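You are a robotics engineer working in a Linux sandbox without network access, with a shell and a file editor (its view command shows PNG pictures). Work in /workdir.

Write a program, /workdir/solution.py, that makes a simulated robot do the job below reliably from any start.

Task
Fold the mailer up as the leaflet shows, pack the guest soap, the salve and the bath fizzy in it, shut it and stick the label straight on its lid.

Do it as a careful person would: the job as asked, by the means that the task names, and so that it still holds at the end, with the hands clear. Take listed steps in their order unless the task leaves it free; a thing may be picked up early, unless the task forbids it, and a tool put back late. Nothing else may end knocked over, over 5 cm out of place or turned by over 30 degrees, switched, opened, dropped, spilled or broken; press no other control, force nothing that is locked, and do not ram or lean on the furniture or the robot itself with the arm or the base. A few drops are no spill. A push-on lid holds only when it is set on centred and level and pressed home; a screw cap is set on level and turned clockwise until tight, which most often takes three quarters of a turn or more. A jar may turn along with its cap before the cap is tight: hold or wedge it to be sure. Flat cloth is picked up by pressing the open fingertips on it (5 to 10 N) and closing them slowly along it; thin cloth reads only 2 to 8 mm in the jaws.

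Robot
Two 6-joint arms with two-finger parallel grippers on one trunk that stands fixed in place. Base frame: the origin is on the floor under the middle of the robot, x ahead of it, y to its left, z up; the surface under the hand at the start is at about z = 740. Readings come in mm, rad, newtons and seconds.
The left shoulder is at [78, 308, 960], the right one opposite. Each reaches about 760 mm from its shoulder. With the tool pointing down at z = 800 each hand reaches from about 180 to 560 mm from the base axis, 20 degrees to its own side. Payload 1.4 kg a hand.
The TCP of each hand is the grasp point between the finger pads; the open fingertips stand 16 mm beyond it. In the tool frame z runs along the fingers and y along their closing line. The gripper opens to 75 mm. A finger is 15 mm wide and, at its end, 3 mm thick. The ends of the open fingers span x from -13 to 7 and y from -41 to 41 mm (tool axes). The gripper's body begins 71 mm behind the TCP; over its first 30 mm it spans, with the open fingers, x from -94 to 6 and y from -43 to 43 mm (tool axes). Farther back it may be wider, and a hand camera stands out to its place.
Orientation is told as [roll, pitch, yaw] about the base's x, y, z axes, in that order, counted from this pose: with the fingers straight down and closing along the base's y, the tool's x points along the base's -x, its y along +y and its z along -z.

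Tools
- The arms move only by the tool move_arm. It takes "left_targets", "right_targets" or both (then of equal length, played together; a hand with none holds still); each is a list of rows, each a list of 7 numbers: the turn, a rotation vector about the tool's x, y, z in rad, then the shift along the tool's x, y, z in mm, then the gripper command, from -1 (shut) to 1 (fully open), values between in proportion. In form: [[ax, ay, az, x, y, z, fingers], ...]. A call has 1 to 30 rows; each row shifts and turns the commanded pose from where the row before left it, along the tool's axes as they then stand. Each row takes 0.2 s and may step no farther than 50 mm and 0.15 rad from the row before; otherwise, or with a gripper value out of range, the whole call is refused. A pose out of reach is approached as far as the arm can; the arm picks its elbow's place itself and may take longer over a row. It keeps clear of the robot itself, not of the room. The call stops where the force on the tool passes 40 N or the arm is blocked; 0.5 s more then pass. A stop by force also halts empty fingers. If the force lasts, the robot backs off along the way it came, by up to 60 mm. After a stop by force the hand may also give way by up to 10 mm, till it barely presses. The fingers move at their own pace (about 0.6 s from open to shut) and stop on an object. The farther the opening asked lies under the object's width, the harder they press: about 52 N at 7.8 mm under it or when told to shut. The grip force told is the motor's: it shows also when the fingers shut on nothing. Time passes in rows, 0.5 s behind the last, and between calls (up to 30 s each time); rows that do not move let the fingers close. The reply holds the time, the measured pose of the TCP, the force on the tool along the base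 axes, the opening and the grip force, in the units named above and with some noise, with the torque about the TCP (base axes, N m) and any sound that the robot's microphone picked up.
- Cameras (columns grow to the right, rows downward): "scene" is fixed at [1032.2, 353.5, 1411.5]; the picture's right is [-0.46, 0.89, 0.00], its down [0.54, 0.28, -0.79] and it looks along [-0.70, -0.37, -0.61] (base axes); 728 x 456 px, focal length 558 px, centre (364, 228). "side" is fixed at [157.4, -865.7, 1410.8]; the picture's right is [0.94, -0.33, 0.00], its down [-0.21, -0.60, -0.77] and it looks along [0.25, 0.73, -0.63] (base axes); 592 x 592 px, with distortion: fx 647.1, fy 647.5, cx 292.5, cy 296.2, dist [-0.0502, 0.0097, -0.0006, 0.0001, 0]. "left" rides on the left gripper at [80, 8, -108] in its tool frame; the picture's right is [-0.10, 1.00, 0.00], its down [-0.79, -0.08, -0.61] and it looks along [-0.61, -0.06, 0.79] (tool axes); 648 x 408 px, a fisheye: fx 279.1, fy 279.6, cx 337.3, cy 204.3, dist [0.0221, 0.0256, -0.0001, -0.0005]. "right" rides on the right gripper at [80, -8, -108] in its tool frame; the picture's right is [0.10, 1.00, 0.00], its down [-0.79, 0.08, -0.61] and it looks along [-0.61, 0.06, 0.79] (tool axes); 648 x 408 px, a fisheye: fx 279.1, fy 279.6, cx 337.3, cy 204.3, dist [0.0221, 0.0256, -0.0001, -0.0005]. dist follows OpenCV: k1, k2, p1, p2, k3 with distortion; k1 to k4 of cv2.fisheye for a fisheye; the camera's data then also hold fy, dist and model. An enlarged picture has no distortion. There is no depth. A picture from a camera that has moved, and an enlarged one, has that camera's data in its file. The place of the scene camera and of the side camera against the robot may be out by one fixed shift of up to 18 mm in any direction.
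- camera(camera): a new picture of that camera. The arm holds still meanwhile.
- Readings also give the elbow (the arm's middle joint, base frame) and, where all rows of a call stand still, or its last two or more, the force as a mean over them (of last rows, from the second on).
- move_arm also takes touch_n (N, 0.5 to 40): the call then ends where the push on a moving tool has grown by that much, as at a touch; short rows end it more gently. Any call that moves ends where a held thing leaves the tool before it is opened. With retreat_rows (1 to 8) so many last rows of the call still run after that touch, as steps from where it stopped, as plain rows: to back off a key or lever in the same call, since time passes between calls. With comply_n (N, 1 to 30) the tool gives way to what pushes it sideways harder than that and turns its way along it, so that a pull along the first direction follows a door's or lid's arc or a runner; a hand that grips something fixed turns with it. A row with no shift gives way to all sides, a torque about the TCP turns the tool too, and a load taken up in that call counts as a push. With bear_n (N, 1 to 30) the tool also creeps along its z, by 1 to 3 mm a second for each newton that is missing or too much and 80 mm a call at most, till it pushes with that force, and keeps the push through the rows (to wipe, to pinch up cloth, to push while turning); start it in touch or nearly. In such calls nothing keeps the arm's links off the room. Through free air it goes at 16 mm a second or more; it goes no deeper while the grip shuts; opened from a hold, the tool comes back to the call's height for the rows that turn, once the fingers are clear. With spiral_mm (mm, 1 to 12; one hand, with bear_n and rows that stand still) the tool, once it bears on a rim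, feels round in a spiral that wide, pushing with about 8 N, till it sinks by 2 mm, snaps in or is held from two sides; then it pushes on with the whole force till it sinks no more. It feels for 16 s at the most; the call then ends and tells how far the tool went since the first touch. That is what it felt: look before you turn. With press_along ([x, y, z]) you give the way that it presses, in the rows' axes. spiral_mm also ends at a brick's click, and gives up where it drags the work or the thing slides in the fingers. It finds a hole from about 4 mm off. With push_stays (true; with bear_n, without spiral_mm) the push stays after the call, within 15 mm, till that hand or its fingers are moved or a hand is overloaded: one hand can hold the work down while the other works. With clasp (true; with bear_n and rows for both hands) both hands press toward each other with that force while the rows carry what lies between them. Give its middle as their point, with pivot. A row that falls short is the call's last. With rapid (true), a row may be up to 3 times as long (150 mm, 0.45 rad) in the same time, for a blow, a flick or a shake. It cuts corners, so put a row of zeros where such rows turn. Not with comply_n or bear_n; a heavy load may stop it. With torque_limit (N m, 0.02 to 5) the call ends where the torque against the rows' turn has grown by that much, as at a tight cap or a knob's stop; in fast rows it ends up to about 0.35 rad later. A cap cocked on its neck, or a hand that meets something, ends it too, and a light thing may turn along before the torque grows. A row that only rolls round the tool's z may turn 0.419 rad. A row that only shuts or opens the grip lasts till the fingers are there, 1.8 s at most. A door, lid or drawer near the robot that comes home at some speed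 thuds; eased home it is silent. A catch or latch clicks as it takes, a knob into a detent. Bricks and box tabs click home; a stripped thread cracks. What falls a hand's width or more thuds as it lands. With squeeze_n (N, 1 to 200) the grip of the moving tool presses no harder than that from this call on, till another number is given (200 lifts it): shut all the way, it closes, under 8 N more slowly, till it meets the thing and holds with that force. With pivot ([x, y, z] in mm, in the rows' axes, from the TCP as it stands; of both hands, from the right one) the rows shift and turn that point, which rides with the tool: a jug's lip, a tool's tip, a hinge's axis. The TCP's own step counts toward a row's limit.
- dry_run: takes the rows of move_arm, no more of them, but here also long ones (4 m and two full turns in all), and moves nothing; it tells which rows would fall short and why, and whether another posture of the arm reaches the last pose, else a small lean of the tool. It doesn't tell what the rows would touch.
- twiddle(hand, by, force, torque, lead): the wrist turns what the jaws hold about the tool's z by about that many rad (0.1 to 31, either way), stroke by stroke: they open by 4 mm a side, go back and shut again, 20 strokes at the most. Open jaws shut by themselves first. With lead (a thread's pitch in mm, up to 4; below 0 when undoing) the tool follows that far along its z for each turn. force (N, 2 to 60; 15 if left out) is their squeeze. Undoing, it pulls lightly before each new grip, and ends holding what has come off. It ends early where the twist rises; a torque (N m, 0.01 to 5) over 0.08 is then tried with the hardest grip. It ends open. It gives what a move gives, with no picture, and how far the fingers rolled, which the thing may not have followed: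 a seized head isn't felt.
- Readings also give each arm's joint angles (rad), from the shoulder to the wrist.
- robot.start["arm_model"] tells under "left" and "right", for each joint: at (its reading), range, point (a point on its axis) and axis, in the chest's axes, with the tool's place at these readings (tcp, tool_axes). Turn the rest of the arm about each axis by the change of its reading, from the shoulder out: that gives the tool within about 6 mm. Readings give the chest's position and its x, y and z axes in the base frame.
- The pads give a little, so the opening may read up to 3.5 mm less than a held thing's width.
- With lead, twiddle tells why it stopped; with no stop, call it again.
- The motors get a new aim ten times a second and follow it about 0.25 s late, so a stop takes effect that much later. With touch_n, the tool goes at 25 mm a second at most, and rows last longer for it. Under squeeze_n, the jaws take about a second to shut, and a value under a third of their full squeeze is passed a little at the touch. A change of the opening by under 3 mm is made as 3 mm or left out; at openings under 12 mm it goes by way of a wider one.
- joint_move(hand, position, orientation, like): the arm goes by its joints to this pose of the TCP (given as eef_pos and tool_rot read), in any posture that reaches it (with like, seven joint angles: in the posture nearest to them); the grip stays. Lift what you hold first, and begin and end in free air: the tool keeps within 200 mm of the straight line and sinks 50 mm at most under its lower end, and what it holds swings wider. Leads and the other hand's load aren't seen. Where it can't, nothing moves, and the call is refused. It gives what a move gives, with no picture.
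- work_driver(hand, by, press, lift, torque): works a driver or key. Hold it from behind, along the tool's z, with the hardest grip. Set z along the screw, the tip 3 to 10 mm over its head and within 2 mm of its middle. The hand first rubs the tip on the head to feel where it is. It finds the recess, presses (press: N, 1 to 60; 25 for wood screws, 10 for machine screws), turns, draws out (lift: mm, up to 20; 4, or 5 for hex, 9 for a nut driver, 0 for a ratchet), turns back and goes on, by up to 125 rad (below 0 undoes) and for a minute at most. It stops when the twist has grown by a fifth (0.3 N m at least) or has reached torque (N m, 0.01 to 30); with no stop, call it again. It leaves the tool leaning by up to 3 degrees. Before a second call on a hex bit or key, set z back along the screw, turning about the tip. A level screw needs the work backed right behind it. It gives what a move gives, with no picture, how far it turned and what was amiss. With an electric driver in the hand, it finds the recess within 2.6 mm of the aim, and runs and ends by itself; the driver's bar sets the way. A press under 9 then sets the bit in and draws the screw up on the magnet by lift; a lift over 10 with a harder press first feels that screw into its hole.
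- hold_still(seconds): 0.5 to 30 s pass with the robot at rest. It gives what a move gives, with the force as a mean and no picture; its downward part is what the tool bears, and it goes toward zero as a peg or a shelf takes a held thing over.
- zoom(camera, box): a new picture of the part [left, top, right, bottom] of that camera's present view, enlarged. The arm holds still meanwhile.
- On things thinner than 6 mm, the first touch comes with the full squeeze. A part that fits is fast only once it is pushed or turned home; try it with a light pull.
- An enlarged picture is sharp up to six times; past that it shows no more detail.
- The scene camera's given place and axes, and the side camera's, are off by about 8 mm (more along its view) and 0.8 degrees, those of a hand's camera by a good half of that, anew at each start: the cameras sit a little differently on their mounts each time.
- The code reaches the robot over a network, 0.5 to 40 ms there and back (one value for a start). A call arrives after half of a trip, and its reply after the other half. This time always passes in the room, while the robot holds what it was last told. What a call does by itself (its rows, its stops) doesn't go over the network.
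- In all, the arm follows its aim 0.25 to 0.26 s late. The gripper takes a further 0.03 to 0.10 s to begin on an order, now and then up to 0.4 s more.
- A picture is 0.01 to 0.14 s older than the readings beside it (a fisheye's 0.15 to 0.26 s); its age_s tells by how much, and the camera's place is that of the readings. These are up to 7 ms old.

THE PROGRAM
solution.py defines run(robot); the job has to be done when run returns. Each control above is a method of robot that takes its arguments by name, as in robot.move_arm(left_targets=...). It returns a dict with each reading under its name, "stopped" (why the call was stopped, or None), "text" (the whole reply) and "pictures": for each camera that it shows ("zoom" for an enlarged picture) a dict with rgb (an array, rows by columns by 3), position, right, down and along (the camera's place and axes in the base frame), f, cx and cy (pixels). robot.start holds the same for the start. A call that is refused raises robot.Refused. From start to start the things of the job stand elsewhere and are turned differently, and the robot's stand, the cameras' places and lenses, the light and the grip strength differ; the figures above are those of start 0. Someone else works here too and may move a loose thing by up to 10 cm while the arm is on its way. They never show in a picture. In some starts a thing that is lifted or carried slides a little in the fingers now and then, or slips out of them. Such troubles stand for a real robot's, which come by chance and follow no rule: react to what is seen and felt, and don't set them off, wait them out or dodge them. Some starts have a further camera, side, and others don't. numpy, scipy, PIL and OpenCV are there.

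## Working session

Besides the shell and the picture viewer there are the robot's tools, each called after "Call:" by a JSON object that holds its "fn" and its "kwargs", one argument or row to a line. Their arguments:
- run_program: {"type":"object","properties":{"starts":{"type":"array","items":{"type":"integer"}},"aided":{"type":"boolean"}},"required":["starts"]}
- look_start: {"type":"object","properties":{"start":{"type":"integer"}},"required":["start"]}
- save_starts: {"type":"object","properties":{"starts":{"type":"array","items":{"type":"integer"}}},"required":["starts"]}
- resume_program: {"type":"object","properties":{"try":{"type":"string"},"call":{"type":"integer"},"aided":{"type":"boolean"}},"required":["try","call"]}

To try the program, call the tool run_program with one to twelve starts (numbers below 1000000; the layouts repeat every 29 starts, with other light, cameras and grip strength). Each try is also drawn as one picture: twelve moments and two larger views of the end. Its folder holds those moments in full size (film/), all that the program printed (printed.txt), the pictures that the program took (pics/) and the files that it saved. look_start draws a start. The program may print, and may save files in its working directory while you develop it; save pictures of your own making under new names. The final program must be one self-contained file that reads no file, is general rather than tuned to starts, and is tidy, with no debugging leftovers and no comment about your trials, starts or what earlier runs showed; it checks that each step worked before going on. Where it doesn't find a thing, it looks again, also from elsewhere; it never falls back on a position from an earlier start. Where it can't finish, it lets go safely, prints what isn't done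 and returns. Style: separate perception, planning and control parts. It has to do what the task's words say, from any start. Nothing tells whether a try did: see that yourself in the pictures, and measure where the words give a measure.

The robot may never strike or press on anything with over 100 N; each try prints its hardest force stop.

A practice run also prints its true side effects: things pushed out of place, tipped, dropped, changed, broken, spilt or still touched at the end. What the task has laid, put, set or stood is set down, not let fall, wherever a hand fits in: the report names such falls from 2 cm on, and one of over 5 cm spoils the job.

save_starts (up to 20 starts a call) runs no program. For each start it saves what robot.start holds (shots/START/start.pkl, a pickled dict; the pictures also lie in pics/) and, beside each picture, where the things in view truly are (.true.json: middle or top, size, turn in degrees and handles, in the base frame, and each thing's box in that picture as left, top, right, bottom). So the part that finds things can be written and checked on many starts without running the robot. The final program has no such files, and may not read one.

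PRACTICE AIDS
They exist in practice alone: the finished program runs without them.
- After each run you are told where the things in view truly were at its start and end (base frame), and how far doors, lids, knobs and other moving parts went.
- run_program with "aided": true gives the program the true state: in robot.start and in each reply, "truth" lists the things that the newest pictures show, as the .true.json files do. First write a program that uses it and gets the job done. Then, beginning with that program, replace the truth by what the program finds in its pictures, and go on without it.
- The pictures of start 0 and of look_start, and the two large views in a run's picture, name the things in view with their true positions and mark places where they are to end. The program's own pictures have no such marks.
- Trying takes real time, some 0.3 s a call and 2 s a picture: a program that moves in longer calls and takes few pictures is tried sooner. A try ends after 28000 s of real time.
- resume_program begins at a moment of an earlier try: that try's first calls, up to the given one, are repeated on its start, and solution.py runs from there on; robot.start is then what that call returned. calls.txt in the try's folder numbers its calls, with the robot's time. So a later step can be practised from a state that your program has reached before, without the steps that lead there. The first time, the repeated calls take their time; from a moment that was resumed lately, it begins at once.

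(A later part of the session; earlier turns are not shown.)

```bash
cd /workdir
cat sim.py; cat tmp/h2.py; grep -v '^ *\[' runs/039_start3/log.txt | cut -c1-220 | head -30
```

```text
"""Local stand-in for the robot, for designing motions."""
import mujoco, numpy as np, cv2, pickle
import lib
from lib import *
def v3(v): return ' '.join(f'{x/1000:.5f}' for x in np.ravel(v))
def quat(R): q=np.zeros(4); mujoco.mju_mat2Quat(q,np.ascontiguousarray(R).ravel()); return ' '.join(map(str,q))
def boxg(name,lo,hi,ex=''): lo,hi=np.array(lo,float),np.array(hi,float); return f'<geom name="{name}" type="box" pos="{v3((lo+hi)/2)}" size="{v3(abs(hi-lo)/2)}" {ex}/>'
def cap(name,a,b,r,t='capsule'): return f'<geom name="{name}" type="{t}" fromto="{v3([a,b])}" size="{r/1000}"/>'
NEAR=27
class Refused(Exception): pass
class Sim:
    Refused=Refused
    def __init__(s,box=(370,-60,-90),k=0.8e-3,keep=0.59,mu=(1.0,0.5,0.5),feeder=None,tray=None,err=0,seed=0,angles=None,stick=1,goods=None,leaf=None):
        rng=np.random.default_rng(seed); A=[]; W=[]; ACT=[]; EQ=[]; s.keep=keep
        s.off={h:rng.normal(size=3)*err*np.array([1,1,.4]) for h in HANDS}
        fr=np.radians([.2,.25,.2,.35,.25,.4])*JOINT_STIFFNESS*stick
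        for h in HANDS:
            m=SIDE[h]; n=h[0].upper()
            links=[SHOULDER*(1,m,1)+s.off[h],(20,0,0),(0,0,264),(-60,0,245),(0,0,74.3),(0,0,0)]
            ax=[(0,0,m),(0,1,0),(0,1,0),(0,1,0),(m,0,0),(0,0,m)]
            G=['',cap(n+'upper',(0,0,30),(0,0,264),36),cap(n+'fore',(-60,0,30),(-60,0,215),30)+cap(n+'j4',(-60,-38,245),(-60,38,245),31,'cylinder'),cap(n+'j5',(-30,0,74.3),(-85,0,74.3),30,'cylinder'),cap(n+'wrist',(0,0,-28),(0,0,30),28.5,'cylinder'),
               cap(n+'cyl',(0,0,32),(0,0,80),28.5,'cylinder')+boxg(n+'body',(-50,-43,80),(50,43,100))+boxg(n+'cam',(116,-14-8*m,36),(144,14-8*m,66),'group="3"')+cap(n+'camarm',(25,-8*m,50),(116,-8*m,45),6).replace('/>',' group="3"/>')]
            b=''; G[1:4]=[g.replace('/>',' group="4"/>') for g in G[1:4]]
            for j in range(6):
                b+=f'<body name="{n}{j}" pos="{v3(links[j])}" gravcomp="1" childclass="r{n}"><inertial pos="0 0 {[0,.13,.12,.04,0,.07][j]}" mass="{[.3,1.4,1,.45,.4,.5][j]}" diaginertia=".002 .002 .001"/><joint name="{n}{j}" axis="{" ".join(map(str,ax[j]))}" damping="{JOINT_STIFFNESS[j]*.06}" armature="{.03 if j<3 else .005}" frictionloss="{fr[j]}" solreffriction=".004 1" solimpfriction=".999 .9999 .001"/>{G[j]}'
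                ACT.append(f'<position joint="{n}{j}" kp="{JOINT_STIFFNESS[j]}"/>')
            for f in (-1,1):
                b+=f'<body pos="{v3(TIP_FROM_WRIST)}" gravcomp="1"><inertial pos="0 0 -.05" mass=".08" diaginertia="1e-4 1e-4 1e-4"/><joint name="{n}f{f}" type="slide" axis="0 {f} 0" range="0 .0375" limited="true" damping="500" armature="2"/>'
                lev=[(0,-6,6,2.5),(29,-27,8,7.5),(57,-50,9.5,19),(70,-89,10,24),(82,-89,11,24)]
                for i,(a,c) in enumerate(zip(lev,lev[1:])):
                    A.append(f'<mesh name="{n}m{f}{i}" vertex="{v3([(x,f*y,-u) for u,x0,x1,t in(a,c) for x in(x0,x1) for y in(0,t if x==x1 or u<40 else t*.7)])}"/>')
                    b+=f'<geom name="{n}fin{i}{"+" if f>0 else "-"}" type="mesh" mesh="{n}m{f}{i}"/>'
                b+=''.join(f'<geom name="{n}fin0{i}{"+" if f>0 else "-"}" size=".0012" pos="{v3((x,f*1.0,-u))}"/>' for i,(x,u) in enumerate(((-4,5),(4,5),(-17,19),(5,19))))
                b+='</body>'; ACT.append(f'<position joint="{n}f{f}" kp="13300" forcerange="-30 52" forcelimited="true"/>')
            EQ.append(f'<joint joint1="{n}f1" joint2="{n}f-1" solref=".004 1"/>'); W.append(b+'</body>'*6)
        s.k={}
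        def body(name):
            p=PANELS[name]; o=p.outline.copy(); j=''
            hs=[(c,1) for c in PANELS.values() if c.parent==name]+([(p,-1)] if p.parent else [])
            for c,sg in hs:
                out=np.cross([0,0,1],c.axis)[:2]; on=abs((p.outline-c.hinge[:2])@out)<.01
                if 'top' not in name: o[on]-=sg*out*(1.5 if sg<0 or name=='bottom' else 0)
                if sg<0: s.k[name]=k*np.ptp(p.outline[on]@c.axis[:2])
            A.append(f'<mesh name="{name}" vertex="{v3([(*q,z) for q in o for z in(0,3)])}"/>')
            if p.parent: j=f'<joint name="{name}" pos="{v3(p.hinge)}" axis="{v3(p.axis*1000)}" stiffness="{s.k[name]}" damping="{s.k[name]*.03}" armature="1e-4" frictionloss=".003" range="-.09 2.44" limited="true" solreflimit=".004 1" solimplimit=".99 .999 .001" solreffriction=".004 1" solimpfriction=".999 .9999 .001"/>'
            head=f'<body name="{name}">{j}' if p.parent else f'<body name="bottom" pos="{v3([*box[:2],740])}" euler="0 0 {np.radians(box[2])}"><joint type="free" armature="0"/>'
            return head+f'<geom name="{name}" type="mesh" mesh="{name}" density="170" friction="{mu[2]}" rgba=".16 .45 .46 1"/>'+''.join(body(n) for n,c in PANELS.items() if c.parent==name)+'</body>'
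        W.append(body('bottom'))
        W.append(f'<geom name="table" type="plane" size="2 2 1" pos="0 0 .74" friction="{mu[1]}" rgba=".75 .6 .38 1"/>'+boxg('beam',(-100,-440,790),(160,440,855),'group="4" rgba=".2 .2 .22 1"'))
        feeder=feeder or (box[0]+130,box[1]-340,-90); leaf=leaf or box[0]+300
        W.append(f'<body pos="{v3([*feeder[:2],740])}" euler="0 0 {np.radians(feeder[2])}">'+boxg('feeder',(-60,-59,0),(60,59,75),'group="4" rgba=".25 .25 .3 1"')+boxg('label',(-30,-83,74.5),(30,7,75.5),'group="4" rgba="1 1 1 1"')+'</body>')
        W.append(f'<body pos="{v3([leaf,box[1],740])}" euler="0 .4 0">'+boxg('leaflet',(0,-220,0),(3,220,300),'group="4" rgba=".9 .9 .9 1"')+'</body>')
        for i,g in enumerate(goods or []):
            W.append(f'<body name="good{i}" pos="{v3(g[:3])}" euler="0 0 {np.radians(g[3])}"><freejoint/><geom name="good{i}" friction=".5" rgba=".9 .6 .6 1" '+('type="box" size=".035 .024 .012" mass=".08"' if i==0 else 'type="cylinder" size=".024 .011" mass=".04"')+'/></body>')
        cl=''.join(f'<default class="r{n}"><geom contype="{a}" conaffinity="{b}" friction="{mu[0]}" rgba="{c} 1"/></default>' for n,a,b,c in(('L',2,5,'.36 .3 .36'),('R',4,3,'.3 .3 .32')))
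        s.m=mujoco.MjModel.from_xml_string(f'<mujoco><compiler angle="radian"/><option timestep=".002" integrator="implicitfast" cone="elliptic" impratio="10"><flag multiccd="enable"/></option><default><geom solref=".004 1" solimp=".99 .999 .001" contype="1" conaffinity="7"/>{cl}</default><asset>{"".join(A)}</asset><worldbody>{"".join(W)}</worldbody><equality>{"".join(EQ)}</equality><actuator>{"".join(ACT)}</actuator></mujoco>')
        s.d=mujoco.MjData(s.m); s.names=[n for n in PANELS if n!='bottom']; s.jid=np.array([s.m.joint(n).id for n in s.names]); s.adr=s.m.jnt_qposadr[s.jid]
        s.peak=np.zeros(len(s.names)); s.slow=s.peak.copy(); s.latched=set(); s.hits={}; s.cmd={}; s.g={}; s.notes=[]
        for n,a in (angles or {}).items(): i=s.names.index(n); s.d.qpos[s.adr[i]]=np.radians(a); s.peak[i]=a/keep; s.slow[i]=.12*a/keep
        for i,h in enumerate(HANDS):
            s.cmd[h]=rest_pose(h); s.g[h]=0; s.d.qpos[8*i:8*i+6]=s.d.ctrl[8*i:8*i+6]=s.ik(h,s.cmd[h])
        s.plastic(0); mujoco.mj_forward(s.m,s.d)
        st=pickle.load(open('/workdir/shots/0/start.pkl','rb')); s.pic={c:st['pictures'][c] for c in('left','right','side')}
        s.mount={h:inverse(read_tip(st,h))@View(s.pic[h]).pose for h in HANDS}
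        s.start=s.reply(); s.start['pictures']={c:s.picture(c,False) for c in s.pic}; s.film=[]
    def ik(s,h,p):
        q=joint_angles(h,p); m=joint_margin(h,p)
        if m<0.02: s.hits[f'LIMIT {h} {np.argmin(np.minimum(q-JOINT_LOW,JOINT_HIGH-q))+1}']=max(s.hits.get('LIMIT',0),round(-np.degrees(m),1))
        return np.clip(q,JOINT_LOW,JOINT_HIGH)-[0,0,0,0,np.pi/2,0]
    def apart(s):
        if not hasattr(s,'gl'): s.gl=[[i for i in range(s.m.ngeom) if s.m.geom_contype[i]==c and 'fin0' not in s.m.geom(i).name] for c in(2,4)]; s.beam=s.m.geom('beam').id
        P=s.d.geom_xpos; rb=s.m.geom_rbound; out=[]
        for A,B in((s.gl[0],s.gl[1]),([g for g in s.gl[0]+s.gl[1] if 'upper' not in s.m.geom(g).name],[s.beam])):
            best=(60,'')
            for i,k in zip(*np.nonzero(np.linalg.norm(P[A][:,None]-P[B],axis=-1)-rb[A][:,None]-rb[B]<.06)):
                best=min(best,(round(1000*(mujoco.mj_geomDistance(s.m,s.d,A[i],B[k],.06,None) or .06)),s.m.geom(A[i]).name+'~'+s.m.geom(B[k]).name))
            out.append(best)
        return out
    def angles(s): return dict(zip(s.names,np.degrees(s.d.qpos[s.adr])))
    def frame(s,n='bottom'): b=s.d.body(n); return pose(b.xpos*1000,b.xmat.reshape(3,3))
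    def plastic(s,dt):
        a=np.degrees(s.d.qpos[s.adr])
        if dt==0: s.rest=a.copy(); s.top=a.copy()
        up=.655*(a-12); s.top=np.where(up>s.rest,up,s.top); s.rest=np.minimum(np.maximum(s.rest,up),s.top-.55*np.maximum(s.top-a-1,0))
        s.m.qpos_spring[s.adr]=np.radians(s.rest)
        for h in HANDS:
            i=[s.names.index(f'{h} {n}') for n in('outer','top','inner')]
            if abs(a[i[1:]].sum()-180)<4 and abs(a[i[0]]-90)<10: s.latched.add(h)
            if h in s.latched: s.m.qpos_spring[s.adr[i]]=np.pi/2; s.m.jnt_stiffness[s.jid[i]]=3; s.m.dof_damping[s.m.jnt_dofadr[s.jid[i]]]=.03
    def step(s,c1,n):
        c0=s.d.ctrl.copy(); f=np.zeros(6)
        for k in range(n):
            s.d.ctrl[:]=c0+(c1-c0)*(k+1)/n; mujoco.mj_step(s.m,s.d,10); s.plastic(.02)
            if k%10==9:
                for (x,nm),lim in zip(s.apart(),(NEAR,16)):
                    if x<lim: s.hits['LIMnear '+nm]=min(s.hits.get('LIMnear '+nm,99),x)
            if k%5==4:
                for i,(a,b) in enumerate(s.d.contact.geom):
                    if s.m.geom_contype[a]>1 or s.m.geom_contype[b]>1:
                        mujoco.mj_contactForce(s.m,s.d,i,f); key='/'.join(sorted(s.m.geom(g).name[:5] if 'fin' in s.m.geom(g).name else s.m.geom(g).name for g in(a,b))); s.hits[key]=max(s.hits.get(key,0),round(f[0],1))
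    def reply(s):
        r={'stopped':None,'text':'','pictures':{},'clock':s.d.time}
        for i,h in enumerate(HANDS):
            q=s.d.qpos[8*i:8*i+6]+[0,0,0,0,np.pi/2,0]; t,P,D=arm_chain(q); tcp=as_right(h,t)@pose(-TIP_FROM_TCP); R=tcp[:3,:3]@np.diag([-1,1,-1.])
            r[h+'_eef_pos']=tcp[:3,3]; r[h+'_tool_rot']=[np.arctan2(R[2,1],R[2,2]),-np.arcsin(R[2,0]),np.arctan2(R[1,0],R[0,0])]
            r[h+'_finger_gap']=round(s.d.qpos[8*i+6:8*i+8].sum()*1000,1); r[h+'_grip_force']=abs(s.d.actuator_force[8*i+6])
            w=-np.linalg.lstsq(np.c_[np.cross(D,t[:3,3]-P)/1000,D],s.d.actuator_force[8*i:8*i+6],rcond=None)[0]
            r[h+'_contact_force']=w[:3]*(1,SIDE[h],1); r[h+'_ft_torque']=w[3:]
            if np.linalg.norm(w[:3])>38: s.hits['FORCE '+h]=round(np.linalg.norm(w[:3]))
        return r
    def move_arm(s,left_targets=None,right_targets=None,squeeze_n=None,**o):
        T={'left':left_targets,'right':right_targets}; c=s.d.ctrl.copy()
        for k in range(len(left_targets or right_targets)):
            for i,h in enumerate(HANDS):
                if T[h]:
                    r=np.array(T[h][k]); assert np.linalg.norm(r[:3])<.15 and np.linalg.norm(r[3:6])<50,r
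                    s.cmd[h]=s.cmd[h]@pose(-TIP_FROM_TCP)@pose(r[3:6],rotation(r[:3]))@pose(TIP_FROM_TCP)
                    c[8*i:8*i+6]=s.ik(h,s.cmd[h]); c[8*i+6:8*i+8]=(r[6]+1)*.01875-.004*(r[6]<=-1)
                    if squeeze_n: s.m.actuator_forcerange[8*i+6:8*i+8]=-min(squeeze_n,52),52
            s.step(c,10)
        s.step(c,15); return s.reply()
    def hold_still(s,seconds):
        s.step(s.d.ctrl.copy(),int(min(seconds,1)*50))
        for _ in range(int(max(seconds-1,0)*10)): s.plastic(.1)
        s.d.time+=max(seconds-1,0); return s.reply()
    def cast(s,P,rays,shape,own=False,room=1):
        n=len(rays); gid=np.zeros(n,np.int32); dist=np.zeros(n); nor=np.zeros(3*n); vec=np.ascontiguousarray(rays@P[:3,:3].T)
        mujoco.mj_multiRay(s.m,s.d,P[:3,3]/1000,vec.ravel(),np.array([1,1,1,not own,room,0],np.uint8),1,-1,gid,dist,nor,n,5.)
        nor=nor.reshape(-1,3); sh=.72+.3*(nor@unit([-.45,.3,.8]))
        return (np.where(gid[:,None]<0,.5,s.m.geom_rgba[gid,:3]*sh[:,None]).clip(0,1)*255).reshape(*shape,3).astype(np.uint8),gid.reshape(shape)
    def picture(s,c,draw=True):
        p=dict(s.pic[c]); v=View(p); P=T=v.pose
        if c in HANDS: P=read_tip(s.reply(),c)@s.mount[c]; T=pose(s.off[c])@P
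        p.update(position=P[:3,3],right=P[:3,0],down=P[:3,1],along=P[:3,2])
        if draw: p['rgb']=s.cast(T,v.local_rays(np.stack(np.meshgrid(*map(np.arange,v.size)),-1)),v.size[::-1],c in HANDS)[0]
        return p
    def camera(s,camera): return {'pictures':{camera:s.picture(camera)},'text':'','stopped':None}
    def snap(s,tag,views=((-60,35),),at=(20,0,60),span=230,px=300):
        ims=[]; B=on_table(*place_of(s.frame()))
        for az,el in views:
            z=-np.array([cosd(az)*cosd(el),sind(az)*cosd(el),sind(el)]); x=unit(np.cross(z,[0,0,1])); P=B@pose(np.array(at)-800*z,np.array([x,np.cross(z,x),z]).T)
            u,w=np.meshgrid(np.linspace(-1,1,px),np.linspace(-.8,.8,int(px*.8)))
            im,g=s.cast(P,unit(np.c_[u.ravel()*span,w.ravel()*span,np.full(u.size,800)]),u.shape,room=0); b=s.m.geom_bodyid[g]
            im[1:,1:][(b[1:,1:]!=b[:-1,1:])|(b[1:,1:]!=b[1:,:-1])]=0; ims.append(im[:,:,::-1])
        im=np.ascontiguousarray(np.hstack(ims)); cv2.putText(im,tag,(4,14),0,.5,(255,255,255),1); s.film.append(im)
    def save(s,cols=3):
        f=s.film+[s.film[0]*0]*(-len(s.film)%cols); cv2.imwrite('/workdir/tmp/m.png',np.vstack([np.hstack(f[i:i+cols]) for i in range(0,len(f),cols)]))
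    def report(s,tag,tips=False):
        ab=lambda n:''.join(w[0] for w in n.split()) if ' ' in n else n
        hits={k:v for k,v in s.hits.items() if v>0.2 and(tips==k[0] or 'fin0' not in k) or k[:3] in('LIM','FOR')}; s.hits={}
        return f"{tag} t{s.d.time:.0f} {place_of(s.frame()).round(1).tolist()} "+' '.join(f'{ab(k)}={v:.0f}' for k,v in s.angles().items() if abs(v)>2.5)+' | '+', '.join(f'{k} {v:g}' for k,v in hits.items())
import sys; sys.path.insert(0,'/workdir')
from des import *
room=Room(on_table(450,-900,-90),on_table(450,900,0),on_table(680,0,-90),100)
for b in ((380,0,-90),(380,-165,-90),(380,165,-90)):
  B=on_table(*b); print(b)
  for sl in (10,22,34,46):
    row=[]
    for wall in (40,50,70,90,110,125,143):
        best=max((room.margin('right',B@Heave(sl,None,(0,0)).hold(wall,f).pose),f) for f in range(0,46,5))
        p=B@Heave(sl,None,(0,0)).hold(wall,best[1]).pose; q=joint_angles('right',p); m=np.minimum(q-JOINT_LOW,JOINT_HIGH-q)
        ok=[f for f in range(0,46,5) if room.margin('right',B@Heave(sl,None,(0,0)).hold(wall,f).pose)>9]
        row.append(f"{wall}:{best[0]:.0f}{'J%d'%(m.argmin()+1) if abs(2*np.degrees(m.min())-best[0])<.01 else 'rm'}[{ok[0] if ok else ''}-{ok[-1] if ok else ''}]".ljust(17))
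    print(sl,*row)
observe [335. -22. 742. -90.   0.]
pin left (30, 172) 0 [16, 0] 20
lift t113 #93 L[-29.3 166.    1.3] F[-3.  1. 20.] g0.0 R[126.9 174.5  26.2] F[-1.  3. -0.] g40.0 | rf=8 | box [335. -22. 742. -90.   0.]
pin left (10, -20) 0 [0, -8] 21
heave 6 (0, 50) ((88.0), 24) t140 #100 L[-13.6 -24.    1.1] F[ 2. -1. 14.] g0.0 R[108.   54.8 114.4] F[-0.  2.  2.] g2.8 | rf=28 back=84 lid=3 | box [335. -19. 742. -88.   0.]
handover t156 #106 L[-106.8  134.7   88.5] F[-2.  8. -2.] g14.3 R[105.9 130.6  92.9] F[-2. -6.  1.] g2.8 | rf=26 lid=2 back=45 | box [381. -28. 742. -89.   0.]
observe [380. -28. 741. -88.   0.]
pin right (30, -90) 0 [0, -32] 17
heave 18 ((47.52), 10) ((136.0), 0) t182 #116 L[-104.7  -34.5   83. ] F[3. 2. 6.] g2.0 R[ 32.6 -94.2   1.2] F[ 1. -3. 15.] g0.0 | lf=-3 lid=3 rf=24 | box [380. -24. 741. -85.   0.]
CHECKPOINT second call 119
tilt t192 #122 L[-105.6  133.3  104. ] F[  2. -10.   2.] g2.0 R[ 67.5 -95.2  98.4] F[-3.  2. -1.] g64.4 | lf=6 rfe=1 front=1 back=65 ro=2 | box [384. -24. 763. -87.  16.]
catch t197 #124 L[-106.    89.6  119.4] F[-0.  4. -1.] g2.0 R[ 63.2 -71.6  39.1] F[-1. -1. -3.] g3.1 | lf=4 rfe=1 front=57 ro=2 lid=1 | box [379. -21. 748. -88.   5.]
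up t202 #127 L[-145.1   90.2  128.2] F[-0. -0. -1.] g30.0 R[ 66.9 -48.1  42.3] F[ 2. -3.  2.] g3.1 | lf=1 front=90 ro=2 | box [386. -24. 749. -88.   5.]
let go t205 #128 L[-145.1   90.2  128.2] F[ 1. -1. -2.] g30.0 R[ 65.1 -76.5  78.3] F[-0.  1. -3.] g40.0 | lf=1 front=48 ro=1 | box [384. -25. 741. -86.   0.]
observe [384. -25. 741. -86.   0.]
pin left (70, 18) 0 [40, 0] 16
front t222 #137 L[-69.7  17.5   6. ] F[-4. -2. 21.] g0.0 R[ 76.3 -21.1  40. ] F[-0. -8. 16.] g40.3 | front=86 back=71 | box [397. -30. 741. -79.   0.]
CHECKPOINT walls call 141
observe [397. -30. 741. -79.   0.]
pin right (100, 0) 0 [8, 0] 19
ear t251 #154 L[-71.5  37.7  35.1] F[-2. -2.  4.] g0.0 R[102.1  -5.5   1.3] F[-0.  0. 15.] g0.0 | lbe=128 back=64 lf=1 | box [396. -32. 742. -79.   0.]
ear t268 #158 L[-70.2 -26.7  30.5] F[-3. -1.  0.] g0.0 R[102.6  -5.4   1.3] F[ 1. -0. 14.] g0.0 | lfe=-1 lbe=74 front=37 | box [397. -32. 741. -79.   0.]
observe [397. -32. 742. -79.   0.]
pin left (60, 0) -45 [16, -8] 20
ear t297 #174 L[-65.5  -3.1   2.4] F[-2. -0. 21.] g0.0 R[70.  42.7 39.1] F[0. 0. 3.] g0.0 | rbe=-2 lbe=74 lfe=-1 back=41 front=38 rf=24 | box [398. -31. 741. -79.   0.]
ear t313 #178 L[-65.5  -3.    2.4] F[-2. -0. 20.] g0.0 R[ 71.1 -59.   42.2] F[ 1. -3.  1.] g0.0 | rfe=132 lbe=74 lfe=-1 front=39 back=41 | box [398. -31. 741. -79.   0.]
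ears t322 #181 L[-356.8  -37.4  217.3] F[ 1. -1. -1.] g0.0 R[ 250.3 -157.   217.4] F[-1. -0. -2.] g0.0 | rfe=76 lfe=-1 front=39 lbe=74 | box [398. -31. 741. -79.   0.]
CHECKPOINT ears call 183
observe [398. -31. 741. -79.   0.]
rolled up t340 #190 L[-214.1    1.8   67.9] F[ 0. -3.  2.] g40.0 R[ 56.9 -56.8  42.5] F[-2.  4. -3.] g0.0 | rfe=76 front=34 lbe=74 lfe=-1 lf=1 | box [402. -25. 741. -78.   0.]
```

```bash
cd /workdir && python3 tmp/h2.py; sed -n '/^class Heave/,/^def catch_front_wall/p' runs/039_start3/solution.py; sed -n '/def fold_walls/,/def fold_front_wall/p' runs/039_start3/solution.py; python3 -c "
import pickle,numpy as np
from lib import *
L=pickle.load(open('tmp/layouts.pkl','rb'))
for k in (L if isinstance(L,dict) else range(len(L))):
    l=L[k]; print(k,{n:(place_of(v).round().astype(int).tolist() if np.shape(v)==(4,4) else None) for n,v in l.items() if n in('box','tray','feeder')})
"
```

```text
(380, 0, -90)
10 40:79J5[15-45]    50:83J5[15-45]    70:67rm[15-45]    90:32rm[10-40]    110:14J5[10-10]   125:8J5[-]        143:-11J4[-]     
22 40:81J5[15-45]    50:85J5[10-45]    70:96J5[0-45]     90:62J3[0-45]     110:42J3[0-25]    125:33J5[0-10]    143:-11J4[-]     
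34 40:43J4[35-45]    50:87J4[20-45]    70:102J5[0-45]    90:80J3[0-45]     110:61J5[0-45]    125:38J3[0-15]    143:-8J4[-]      
46 40:-14J3[-]       50:32J4[35-45]    70:110J5[0-45]    90:103J3[0-45]    110:82J3[0-45]    125:40J3[0-35]    143:6J3[-]       
(380, -165, -90)
10 40:61J5[25-45]    50:56J5[20-45]    70:45J5[15-45]    90:30J5[35-45]    110:-64J4[-]      125:-41J4[-]      143:-15J4[-]     
22 40:60J4[35-45]    50:70J5[25-45]    70:61J5[15-45]    90:48J5[15-45]    110:16J4[35-40]   125:-12J5[-]      143:-11rm[-]     
34 40:8J4[-]         50:54J4[30-45]    70:78J5[15-45]    90:68J3[5-45]     110:35J5[10-45]   125:18J5[15-30]   143:-6J5[-]      
46 40:-32J4[-]       50:12J4[45-45]    70:88J4[15-45]    90:87J3[0-45]     110:60J5[0-45]    125:37J6[5-25]    143:8J3[-]       
(380, 165, -90)
10 40:99rm[5-45]     50:91rm[5-45]     70:67rm[0-45]     90:32rm[0-45]     110:32rm[0-10]    125:20J4[0-0]     143:-21J4[-]     
22 40:70J3[15-45]    50:106J5[0-45]    70:99rm[0-45]     90:64rm[0-45]     110:61rm[0-40]    125:53rm[0-10]    143:-0J4[-]      
34 40:-14J3[-]       50:54J3[25-45]    70:128J5[0-45]    90:97rm[0-45]     110:93rm[0-45]    125:74J3[0-30]    143:25J4[0-0]    
46 40:-14J3[-]       50:-14J3[-]       70:99J3[5-45]     90:130rm[0-45]    110:117J5[0-45]   125:86J3[0-45]    143:44rm[0-10]   
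class Heave:
    """A hand pinches a lid flap and carries the back wall over with it.

    `start` and `end` hold the wall's and the flap's angle.  At no slant the fingers come from the
    side, at 90 degrees they would come from the tuck.
    """

    def __init__(self, slant, start, end):
        self.slant, self.start, self.end = slant, start, end
        self.sprung = (SPRING_BACK * end[0], np.clip(end[1], 5, 25))

    def hold(self, wall, flap, opening=0.0, newtons=0.0):
        spot = np.array([107, 175, CARD / 2])
        frames = panel_frames({"back": wall, "right flap": flap})
        flat = Waypoint(spot, -90, (90, 0), opening, newtons * frames["back"][:3, 2])
        return flat.but(pose=frames["right flap"] @ turn_about(spot, (0, 0, 1), self.slant) @ flat.pose)

    def approach(self):
        """Open fingers come round a flap that still lies in the lid's plane."""
        around = self.hold(*self.start, 64)
        around = around.but(self.hold(self.start[0], -self.start[1] / 2).pose[:3, 3] - around.pose[:3, 3])
        return [around.but(back=48), around, self.hold(*self.start, 14)]

    def pull(self):
        return ([self.hold(*self.start, 14), self.hold(*self.start)]
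                + [self.hold(wall, flap, newtons=wall / 40) for wall, flap in np.linspace(self.start, self.end, 8)])

    def relax(self):
        return [self.hold(*angles) for angles in np.linspace(self.end, self.sprung, 5)]

    def tilt(self):
        """The lid is leant back so far that the blank's front comes off the table."""
        wall = max(self.sprung[0] - 25, self.start[0])
        return [self.hold(wall, np.interp(wall, *zip(self.start, self.end))).but((0, 0, 10))]

    def leave(self):
        return [self.hold(*self.sprung, 30).but(back=back) for back in (0, 40)]


def plan_heave(room, hand, box, wall, goal):
    """The heave that takes the back wall farthest on from this angle and lets go with the box at `goal`."""
    def usable(stroke, frame=box):
        return all(room.margin(hand, frame @ step.pose) > 9 for step in for_hand(hand, stroke))

    for end in np.arange(OVERFOLD, wall + 20, -4):
        for slant, last in itertools.product(range(-10, 55, 4), range(40 if end < 90 else 8, -1, -8)):
            heave = Heave(slant, None, (end, last))
            if usable([heave.hold(end, last)]) and usable(heave.leave(), goal):
                for first in range(5, 41, 5) if wall else range(50, 66, 5):
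                    heave.start = (wall, first)
                    if usable(heave.approach() if wall else []) and usable(heave.pull()):
                        return heave
    raise Failure("the lid's flap is out of reach")


def catch_front_wall():
    def fold_walls(self, goal):
        lift = lift_edge((135, 176), (1, 0), -90, 48, 40)
        with self.pinned("left", [(x, 172) for x in (30, 50, 70)], lift, against=(-1, 0)):
            self.do("right", lift)
            self.mark("lift", "right flap")
        first = plan_heave(self.room, "right", self.box, 0, goal)
        with self.pinned("left", [(10, -20)], first.pull(), {"back": first.end[0]}):
            self.do("right", scoop_flap())
            self.heave("right", first)
        self.rest("left")
        self.carry_box("right", goal)
        second = plan_heave(self.room, "left", self.box, first.sprung[0], self.box)
        self.do("left", second.approach())
        self.mark("handover", "back")
        self.go("right", first.leave(), 80)
        self.observe()
        with self.pinned("right", [(30, -90), (60, -90)], second.pull(), {"back": 115}, {"back": OVERFOLD}):
            self.heave("left", second)
        self.second = second

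    def raise_front_wall(self, second):
        catch, (stand, leave) = catch_front_wall(), stand_front_wall()
        self.do("right", catch[:1])
        self.go("left", second.tilt())
        self.mark("tilt", "back", "front")
        self.go("right", catch[1:3])
        self.go_both({"right": catch[3:], "left": [second.relax()[-1].but((0, 0, 4))]})
        self.mark("catch", "front")
        self.go("left", second.leave(), 80)
        self.go("right", stand)
        self.rig.wait(2)
        self.mark("up", "front")
        self.go("right", leave, 80)

    def fold_front_wall(self):
0 {'tray': [509, 196, 2], 'feeder': [380, -541, -123], 'box': [312, -195, -70]}
1 {'tray': [504, 351, 130], 'feeder': [544, -440, -101], 'box': [418, -62, -76]}
2 {'tray': [394, 179, 58], 'feeder': [508, -532, -128], 'box': [387, -167, -59]}
3 {'tray': [576, 303, 112], 'feeder': [538, -426, -72], 'box': [417, -44, -102]}
4 {'tray': [443, 257, 151], 'feeder': [484, -453, -106], 'box': [323, -90, -118]}
5 {'tray': [440, 303, 132], 'feeder': [600, -417, -124], 'box': [437, -54, -107]}
6 {'tray': [392, 370, 123], 'feeder': [421, -414, -60], 'box': [226, -90, -100]}
7 {'tray': [663, 266, -33], 'feeder': [636, -457, -65], 'box': [421, -43, -95]}
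8 {'tray': [367, 358, 80], 'feeder': [463, -392, -63], 'box': [267, -109, -61]}
9 {'tray': [401, 340, 4], 'feeder': [378, -451, -103], 'box': [259, -78, -107]}
10 {'tray': [394, 308, 120], 'feeder': [409, -366, -110], 'box': [268, -75, -61]}
11 {'tray': [501, 262, -126], 'feeder': [391, -488, -59], 'box': [260, -120, -80]}
12 {'tray': [369, 348, 106], 'feeder': [452, -340, -58], 'box': [384, -6, -85]}
13 {'tray': [503, 327, 123], 'feeder': [394, -437, -94], 'box': [273, -21, -124]}
14 {'tray': [462, 262, 23], 'feeder': [585, -486, -74], 'box': [417, -109, -101]}
15 {'tray': [480, 199, 4], 'feeder': [486, -495, -82], 'box': [287, -198, -57]}
16 {'tray': [559, 298, 6], 'feeder': [557, -399, -122], 'box': [432, -14, -86]}
17 {'tray': [261, 213, 132], 'feeder': [464, -499, -56], 'box': [214, -201, -112]}
18 {'tray': [560, 332, 158], 'feeder': [536, -399, -114], 'box': [493, -88, -122]}
19 {'tray': [519, 255, 115], 'feeder': [449, -447, -118], 'box': [291, -41, -114]}
```

```bash
cd /workdir && python3 - <<'E'
import re
s=open('src/45_folds.py').read()
a=s.index('class Heave:'); b=s.index('def catch_front_wall')
s=s[:a]+'''def holding_flap(wall, flap, slant, opening=0.0, newtons=0.0):
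    """Fingers round a lid flap; at no slant they come from the side, at 90 degrees from the tuck."""
    spot = np.array([107, 175, CARD / 2])
    frames = panel_frames({"back": wall, "right flap": flap})
    flat = Waypoint(spot, -90, (90, 0), opening, newtons * frames["back"][:3, 2])
    return flat.but(pose=frames["right flap"] @ turn_about(spot, (0, 0, 1), slant) @ flat.pose)


def swing_lid(start, end, opening=0.0, effort=1 / 36):
    """The hand on the flap goes from one (wall, flap, slant) to another."""
    return [holding_flap(*hold, opening, effort * hold[0]) for hold in np.linspace(start, end, 8)]


def has_room(room, hand, box, stroke, least=14):
    return all(room.margin(hand, box @ step.pose) > least for step in for_hand(hand, stroke))


def plan_heave(room, hand, box, goal):
    """The holds with which a hand takes the flat lid, bends it up, lets it rest and, at `goal`, leans it back."""
    for wall, slant, flap in itertools.product(range(94, 50, -4), range(-10, 55, 4), range(40, -1, -8)):
        bent = np.array([wall, flap, slant])
        if has_room(room, hand, box, [holding_flap(*bent)]):
            for flat in ((0, first, slant) for first in range(50, 66, 5)):
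                slack, leant = (flat + (bent - flat) * (sprung_back(wall) - less) / wall for less in (0, 25))
                slack[1] = 25
                if (has_room(room, hand, box, swing_lid(flat, bent))
                        and has_room(room, hand, goal, swing_lid(slack, leant))):
                    return flat, bent, slack, leant
    raise Failure("the lid's flap is out of reach")


def plan_overswing(room, hand, box, start):
    """The hold, as far over and with as flat a flap as can be, that loose fingers get to from `start`."""
    for wall, flap in itertools.product(range(130, 100, -4), range(-4, 41, 6)):
        end = max(((wall, flap, slant) for slant in range(10, 67, 4)),
                  key=lambda hold: min(room.margin(hand, box @ for_hand(hand, [holding_flap(*hold).but(back=back)])[0].pose)
                                       for back in (0, 45)))
        if has_room(room, hand, box, swing_lid(start, end) + leave_flap(end)):
            return end
    raise Failure("the back wall can't be bent over here")


def leave_flap(hold):
    return [holding_flap(*hold, 50).but(back=back) for back in (0, 45)]


def press_back_wall(start, end):
    """Shut fingertips take over the leaning back wall, press it far down, and let it rise again."""
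    def push(angle, newtons=0.0, lean=4):
        touch = pushing_panel("back", (45, 118), {"back": angle}, 0, (28, lean))
        return touch.but(force=newtons * (DOWN + 0.25 * FORWARD))

    away = push(66, 0, 14)
    return ([push(start - 25).but((20, 20, 50)), push(start - 15), push(start, 7)],
            [push(angle, 10) for angle in np.linspace(start, end, 4)],
            [push(125, 5), push(110, 2, 8), push(90, 0, 14), away, away.but((30, 8, 30))])


'''+s[b:]
a=s.index('def roll_wing')
s=s[:a]+'''def roll_wing():
    """The inner finger pushes the wing up and over, till it stands between the fingers like a roof."""
    def lead(outer, bend, lean, opening, reach=33):
        return Waypoint(apply(inner_wall(outer, bend), (163 + reach, -18, 0)), -90, (lean, -21), opening,
                        finger=-RIGHTWARD)

    return [lead(35, 15, 20, 0, 74), lead(35, 15, 25, 0), lead(53, 22, 25, 30), lead(72, 45, 25, 55),
            lead(82, 70, 28, 58), lead(82, 100, 28, 58), lead(84, 108, 26, 48),
            lead(89, 120, 18, 40, 34), lead(90, 140, 5, 33, 37)]


def squeeze_wing():
    """The fingers close the roof into a double wall without dragging its tabs on the floor."""
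    return [Waypoint((x, -18, z), -90, (lean, -21), opening, finger=-RIGHTWARD)
            for x, z, lean, opening in ((74, 22, -5, 29), (80, 24, -2, 22), (86, 26, 1, 15),
                                        (90, 26, 2, DOUBLE_WALL), (90, 22, 0, DOUBLE_WALL), (90, 17, 0, DOUBLE_WALL))]

'''
open('src/45_folds.py','w').write(s)
s=open('src/10_mailer.py').read().replace('CARD = 3.0\n','CARD, DOUBLE_WALL = 3.0, 9.8\n'); open('src/10_mailer.py','w').write(s)
s=open('src/60_job.py').read()
a=s.index('    def heave(self'); b=s.index('    def take_front_wall')
s=s[:a]+'''    def carry_box(self, hand, goal):
        self.box = goal
        self.go(hand, [self.last[hand]])

    def fold_walls(self, goal):
        lift = lift_edge((135, 176), (1, 0), -90, 48, 40)
        with self.pinned("left", [(x, 172) for x in (30, 50, 70)], lift, against=(-1, 0)):
            self.do("right", lift)
            self.mark("lift", "right flap")
        flat, bent, slack, leant = plan_heave(self.room, "right", self.box, goal)
        heave = swing_lid(flat, bent)
        with self.pinned("left", [(10, -20)], heave, {"back": bent[0]}):
            self.do("right", scoop_flap() + [holding_flap(*flat, 14), heave[0]] + heave)
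            self.rig.wait(SETTING_TIME)
            self.mark(f"heave {flat} {bent}", "back")
            self.go("right", swing_lid(bent, slack, effort=0), 80)
        self.angles["back"] = slack[0]
        self.rest("left")
        self.carry_box("right", goal)
        catch = catch_front_wall()
        self.do("left", catch[:1])
        self.go("right", [holding_flap(*leant).but((0, 0, 10))])
        self.mark("tilt", "back", "front")
        self.go("left", catch[1:3])
        self.go_both({"left": catch[3:] + anchor_front_wall(0), "right": [holding_flap(*slack).but((0, 6, 0))]})
        self.mark("catch", "front")
        self.slack = slack

    def overfold_back_wall(self, start, degrees):
        end = plan_overswing(self.room, "right", self.box, start)
        self.go("right", [holding_flap(*start, 8)])
        self.go_both({"right": swing_lid(start, end, 8), "left": anchor_front_wall(0, 1, 2, 3, 3, 3, 3, 3)})
        self.mark(f"swing {end}", "back")
        self.go("right", [self.last["right"].but(opening=0.0)] * 2 + [holding_flap(*end).but(force=10 * DOWN)])
        self.mark("down", "back")
        self.leave_front_wall("left")
        self.observe("back")
        meet, press, leave = press_back_wall(self.angles["back"], degrees)
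        self.do("left", meet)
        self.mark("meet", "back")
        self.go("right", leave_flap(end), 80)
        self.mark("left", "back")
        self.go("left", press)
        self.rig.wait(SETTING_TIME)
        self.mark("pressed", "back")
        self.go("left", leave, 80)
        self.mark("let go", "back")

'''+s[b:]
a=s.index('    def roll_side'); b=s.index('    def survey')
s=s[:a]+'''    def roll_side(self, hand):
        self.do(hand, roll_wing())
        for step in squeeze_wing():
            self.go(hand, [step], 20)
        self.mark("rolled", f"{hand} inner")
        apart = self.here(hand).but((0, 0, 4), opening=45)
        self.go(hand, [apart] * 3 + [apart.but((0, -30, 90))], 100)
        self.mark("done", f"{hand} inner")

'''+s[b:]
s=s.replace('holding_front(95)','holding_front(87)').replace('self.angles["front"] = 90','self.angles["front"] = 87')
open('src/60_job.py','w').write(s)
E
python3 build.py; cat > tmp/d8.py <<'E'
import sys; sys.path.insert(0,'/workdir')
from des import *
for b,f,l,mu in (((335,-22,-90),(538,-426,-72),740,(1.7,.5,.5)),((310,-165,-90),(400,-510,-90),640,(1.2,.4,.5)))[:int(sys.argv[1])]:
    job=scene(b,f,l,mu=mu); job.sim.m.jnt_range[job.sim.m.joint('back').id,1]=2.9; watch(job); G=on_table(385,b[1],-90)
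    job.fold_walls(G); job.overfold_back_wall(job.slack,150)
E
time python3 tmp/d8.py 2 2>&1 | sed 's/np.float64//g'
```

```text
pin left (30, 172) 0 [16, 0] 20
lift t16 [335.1, -22.1, -90.0] rf=13 | 
pin left (10, -20) 15 [0, 0] 22
heave (0, 50, 6) [86 24  6] t34 [334.7, -17.5, -86.2] back=72 lid=14 rf=33 | 
tilt t49 [383.7, -16.1, -87.5] back=31 rf=41 | 
catch t54 [399.5, -12.6, -88.9] front=42 back=40 lid=10 rf=29 | 
swing (130, -4, 66) t59 [397.6, -16.9, -91.9] front=58 back=100 lid=35 rf=45 | Rfin2/tuck 6.6, Rfin3/tuck 2
down t60 [396.2, -17.4, -92.6] front=60 back=101 lid=35 tuck=3 rf=48 | Rfin2/tuck 5
   ! {'LIMIT left 3': 0, 'FORCE left': 88} travel<do<overfold_back_wall self.do("left", meet) [[25, 78, 14, 85, 62, -77]]
   ! {'LIMIT left 3': 0} go_both<go<do<overfold_back_wall self.do("left", meet) [[28, 65, 48, 65, 63, -73]]
meet t73 [395.7, -11.3, -101.8] front=31 back=52 lid=18 rf=26 | Rfin2/tuck 2.5
left t74 [385.2, -8.3, -102.2] front=31 back=50 lid=18 rf=26 | 
pressed t82 [384.1, -8.1, -102.2] front=31 back=52 lid=19 rf=26 | 
   ! {'Lbody/left flap': (0.4), 'LIMIT left 4': 0, 'LIMIT left 3': 0} go_both<go<overfold_back_wall self.go("left", leave, 80) [[24, 78, 14, 97, 60, -80]]
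let go t85 [383.7, -5.7, -101.6] front=31 back=49 lid=18 rf=26 | 
pin left (30, 172) 30 [16, -16] 19
lift t17 [310.1, -164.7, -90.0] rf=13 | 
pin left (10, -20) 0 [8, 0] 21
heave (0, 55, 10) [82 40 10] t34 [310.4, -163.3, -88.8] back=76 lid=5 rf=43 | 
tilt t50 [391.9, -163.0, -89.1] back=34 lid=-4 rf=50 | 
catch t54 [388.6, -161.2, -89.2] front=61 back=39 lid=6 rf=25 | 
swing (130, -4, 66) t60 [385.6, -158.7, -91.6] front=61 back=111 lid=23 rf=17 | Rfin1/right flap 5, Rfin2/tuck 10.1
down t61 [384.4, -156.5, -92.4] front=61 back=116 lid=16 rf=-4 | Rfin2/tuck 4.1
route short left 12
   ! {'LIMIT left 3': 0} travel<do<overfold_back_wall self.do("left", meet) [[39, 74, 14, 78, 65, -50]]
   ! {'LIMIT left 3': 0} go_both<go<do<overfold_back_wall self.do("left", meet) [[44, 62, 53, 52, 67, -45]]
meet t80 [385.2, -154.7, -92.3] front=33 back=127 lid=3 rf=-4 | Rfin2/tuck 5.5, Rfin1/right flap 9.9
   ! {'Lbody/left flap': (1.1)} go_both<go<overfold_back_wall self.go("right", leave_flap(end), 80) [[-5, -28, 162, 8, 65, -96]]
left t81 [359.9, -144.9, -96.4] front=33 back=99 lid=20 rf=10 | Rfin2/tuck 16.6, Rfin1/right flap 5.1
   ! {'Lbody/left flap': (1.9)} go_both<go<overfold_back_wall self.go("left", press) [[46, 57, 67, 42, 68, -43]]
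pressed t88 [339.6, -144.1, -94.2] front=33 back=110 lid=10 rf=10 | Lbody/left flap 0.4
   ! {'Lbody/left flap': (0.5), 'LIMIT left 3': 0} go_both<go<overfold_back_wall self.go("left", leave, 80) [[36, 78, 14, 84, 59, -56]]
let go t90 [314.2, -149.4, -88.4] front=33 back=87 lid=14 rf=16 | 
real	0m19.987s
user	0m20.077s
sys	0m0.146s
```

```bash
cd /workdir && python3 - <<'E'
s=open('src/45_folds.py').read()
a=s.index('def plan_overswing'); b=s.index('def leave_flap')
s=s[:a]+'''def plan_overswing(room, hand, box):
    """The holds between which a hand takes the half-raised back wall farthest over and flattens the flap."""
    for wall, flap, slant in itertools.product(range(130, 100, -4), range(-4, 27, 6), range(18, 51, 4)):
        end = (wall, flap, slant)
        if has_room(room, hand, box, leave_flap(end)):
            for start in ((62, first, slant) for first in (24, 32, 40)):
                if has_room(room, hand, box, swing_lid(start, end)):
                    return start, end
    raise Failure("the back wall can't be bent over here")


'''+s[b:]
open('src/45_folds.py','w').write(s)
s=open('src/60_job.py').read()
s=s.replace('''    def overfold_back_wall(self, start, degrees):
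        end = plan_overswing(self.room, "right", self.box, start)
        self.go("right", [holding_flap(*start, 8)])
        self.go_both({"right": swing_lid(start, end, 8),''','''    def overfold_back_wall(self, degrees):
        start, end = plan_overswing(self.room, "right", self.box)
        self.go("right", [self.last["right"].but(opening=14), holding_flap(*start, 14)] + 2 * [holding_flap(*start)])
        self.go_both({"right": swing_lid(start, end),''').replace('[self.last["right"].but(opening=0.0)] * 2 + [holding_flap(*end).but(force=10 * DOWN)]','[holding_flap(*end).but(force=10 * DOWN)]').replace('        self.slack = slack\n','')
open('src/60_job.py','w').write(s)
E
python3 build.py; sed -i 's/job.slack,150/150/' tmp/d8.py; time python3 tmp/d8.py 2 2>&1 | sed 's/np.float64//g' | grep -v '^pin\|^lift'
```

```text
heave (0, 50, 6) [86 24  6] t34 [334.7, -17.5, -86.2] back=72 lid=14 rf=33 | 
tilt t49 [383.7, -16.1, -87.5] back=31 rf=41 | 
catch t54 [399.5, -12.6, -88.9] front=42 back=40 lid=10 rf=29 | 
swing (130, -4, 26) t59 [398.3, -14.6, -90.3] front=56 back=121 lid=6 rf=18 | 
down t60 [397.0, -15.5, -91.2] front=54 back=122 lid=7 rf=19 | 
route short left 2
meet t71 [378.0, -5.3, -87.9] front=29 back=122 lid=7 rf=11 | 
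left t72 [375.3, -5.0, -88.2] front=29 back=117 rf=17 | 
pressed t79 [375.2, -5.1, -88.2] front=29 back=142 lbe=-5 rbe=-5 rf=17 | 
   ! {'Lbody/left flap': (1.1)} go_both<go<overfold_back_wall self.go("left", leave, 80) [[21, 57, 54, 71, 59, -67]]
let go t82 [359.6, -12.1, -85.3] front=29 back=85 lbe=-4 rbe=-4 rf=17 | 
heave (0, 55, 10) [82 40 10] t34 [310.4, -163.3, -88.8] back=76 lid=5 rf=43 | 
tilt t50 [391.9, -163.0, -89.1] back=34 lid=-4 rf=50 | 
catch t54 [388.6, -161.2, -89.2] front=61 back=39 lid=6 rf=25 | 
swing (130, 14, 50) t61 [386.9, -158.5, -90.2] front=68 back=102 lid=21 rf=55 | 
down t61 [385.4, -160.3, -91.5] front=65 back=104 lid=21 rf=54 | 
route short left 0
   ! {'FORCE left': 94, 'LIMIT left 3': 0} travel<do<overfold_back_wall self.do("left", meet) [[38, 77, 14, 80, 63, -63]]
   ! {'LIMIT left 3': 0, 'Lj5/tuck': (0.4), 'FORCE left': 57} go_both<go<do<overfold_back_wall self.do("left", meet) [[42, 81, 14, 77, 64, -59]]
meet t74 [380.5, -158.3, -103.5] front=36 back=55 lid=15 rf=30 | 
   ! {'LIMIT right 3': 0, 'FORCE left': 57} go_both<go<overfold_back_wall self.go("right", leave_flap(end), 80) [[-17, -41, 181, -9, 49, -75]]
left t76 [380.5, -158.3, -103.5] front=36 back=55 lid=15 rf=30 | 
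   ! {'LIMIT left 3': 0, 'Lj5/tuck': (0.3)} go_both<go<overfold_back_wall self.go("left", press) [[46, 64, 54, 53, 65, -55]]
pressed t84 [379.9, -157.8, -103.5] front=36 back=55 lid=15 rf=30 | 
   ! {'LIMIT left 3': 0} go_both<go<overfold_back_wall self.go("left", leave, 80) [[37, 79, 14, 89, 59, -67]]
let go t87 [379.9, -157.8, -103.5] front=36 back=55 lid=15 rf=30 | 
real	0m19.849s
user	0m19.955s
sys	0m0.139s
```

```bash
cd /workdir && cat > tmp/d9.py <<'E'
import sys; sys.path.insert(0,'/workdir')
from des import *
b,f,l,mu=((310,-165,-90),(400,-510,-90),640,(1.7,.4,.5))
job=scene(b,f,l,mu=mu); job.sim.m.jnt_range[job.sim.m.joint('back').id,1]=2.9; watch(job); G=on_table(385,b[1],-90)
job.fold_walls(G); self=job
def rel(t):
    P=inverse(job.sim.frame('right flap'))@job.rig.tip('right'); print(t,P[:3,3],P[:3,2].round(2).tolist(),job.rig.gap('right'),job.sim.report('','R'))
rel('slack')
start, end = plan_overswing(self.room, "right", self.box); print(start,end)
self.go("right", [self.last["right"].but(opening=14), holding_flap(*start, 14)]); rel('open'); self.go('right',2 * [holding_flap(*start)]); rel('shut')
for a,b in zip(swing_lid(start, end),anchor_front_wall(0, 1, 2, 3, 3, 3, 3, 3)):
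    self.go_both({"right": [a], "left": [b]}); rel('')
E
python3 tmp/d9.py | sed 's/np.float64//g' | tail -12 | cut -c1-250
```

```text
slack [124.2 174.1   1.6] [-0.99, -0.16, 0.03] 3.2  t54 [399.1, -157.8, -88.2] front=43 back=40 lid=8 rf=28 | 
(62, 32, 50) (130, 14, 50)
open [131.2 166.4   5.9] [-0.64, -0.76, 0.14] 14.1  t56 [399.9, -159.5, -88.4] front=47 back=50 lid=12 rf=46 | Rfin0/right flap 3.4
shut [130.6 166.5   1.5] [-0.64, -0.77, 0.03] 3.3  t57 [401.3, -158.5, -87.6] front=48 back=56 lid=8 rf=37 | Rfin0/right flap 26.5
 [130.6 166.5   1.5] [-0.64, -0.77, 0.03] 3.3  t57 [401.3, -158.5, -87.5] front=48 back=57 lid=7 rf=37 | Rfin0/right flap 13.4
 [130.7 166.5   1.5] [-0.63, -0.78, 0.03] 3.3  t58 [402.1, -158.0, -87.1] front=50 back=70 rf=36 | Rfin0/right flap 16.5
 [130.9 166.4   1.5] [-0.62, -0.78, 0.04] 3.4  t59 [401.7, -158.2, -87.3] front=53 back=79 rf=34 | Rfin0/right flap 17.9
 [131.1 166.4   1.5] [-0.61, -0.79, 0.05] 3.5  t60 [400.6, -158.7, -88.0] front=56 back=87 rf=33 | Rfin0/right flap 22.9
 [131.3 166.5   1.5] [-0.6, -0.8, 0.07] 3.8  t61 [399.1, -159.5, -88.9] front=59 back=95 lid=4 rf=31 | Rfin0/right flap 26.8
 [131.3 166.5   1.4] [-0.59, -0.8, 0.09] 4.0  t62 [398.2, -159.9, -89.4] front=60 back=104 lid=4 rf=30 | Rfin0/right flap 34.6
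 [131.3 166.6   1.4] [-0.58, -0.8, 0.11] 4.3  t62 [396.6, -160.6, -90.4] front=60 back=112 lid=5 rf=28 | Rfin0/right flap 35.9
 [131.3 166.8   1.4] [-0.58, -0.8, 0.12] 4.4  t63 [395.0, -161.4, -91.3] front=61 back=120 lid=7 rf=25 | Rfin0/right flap 35.6
```

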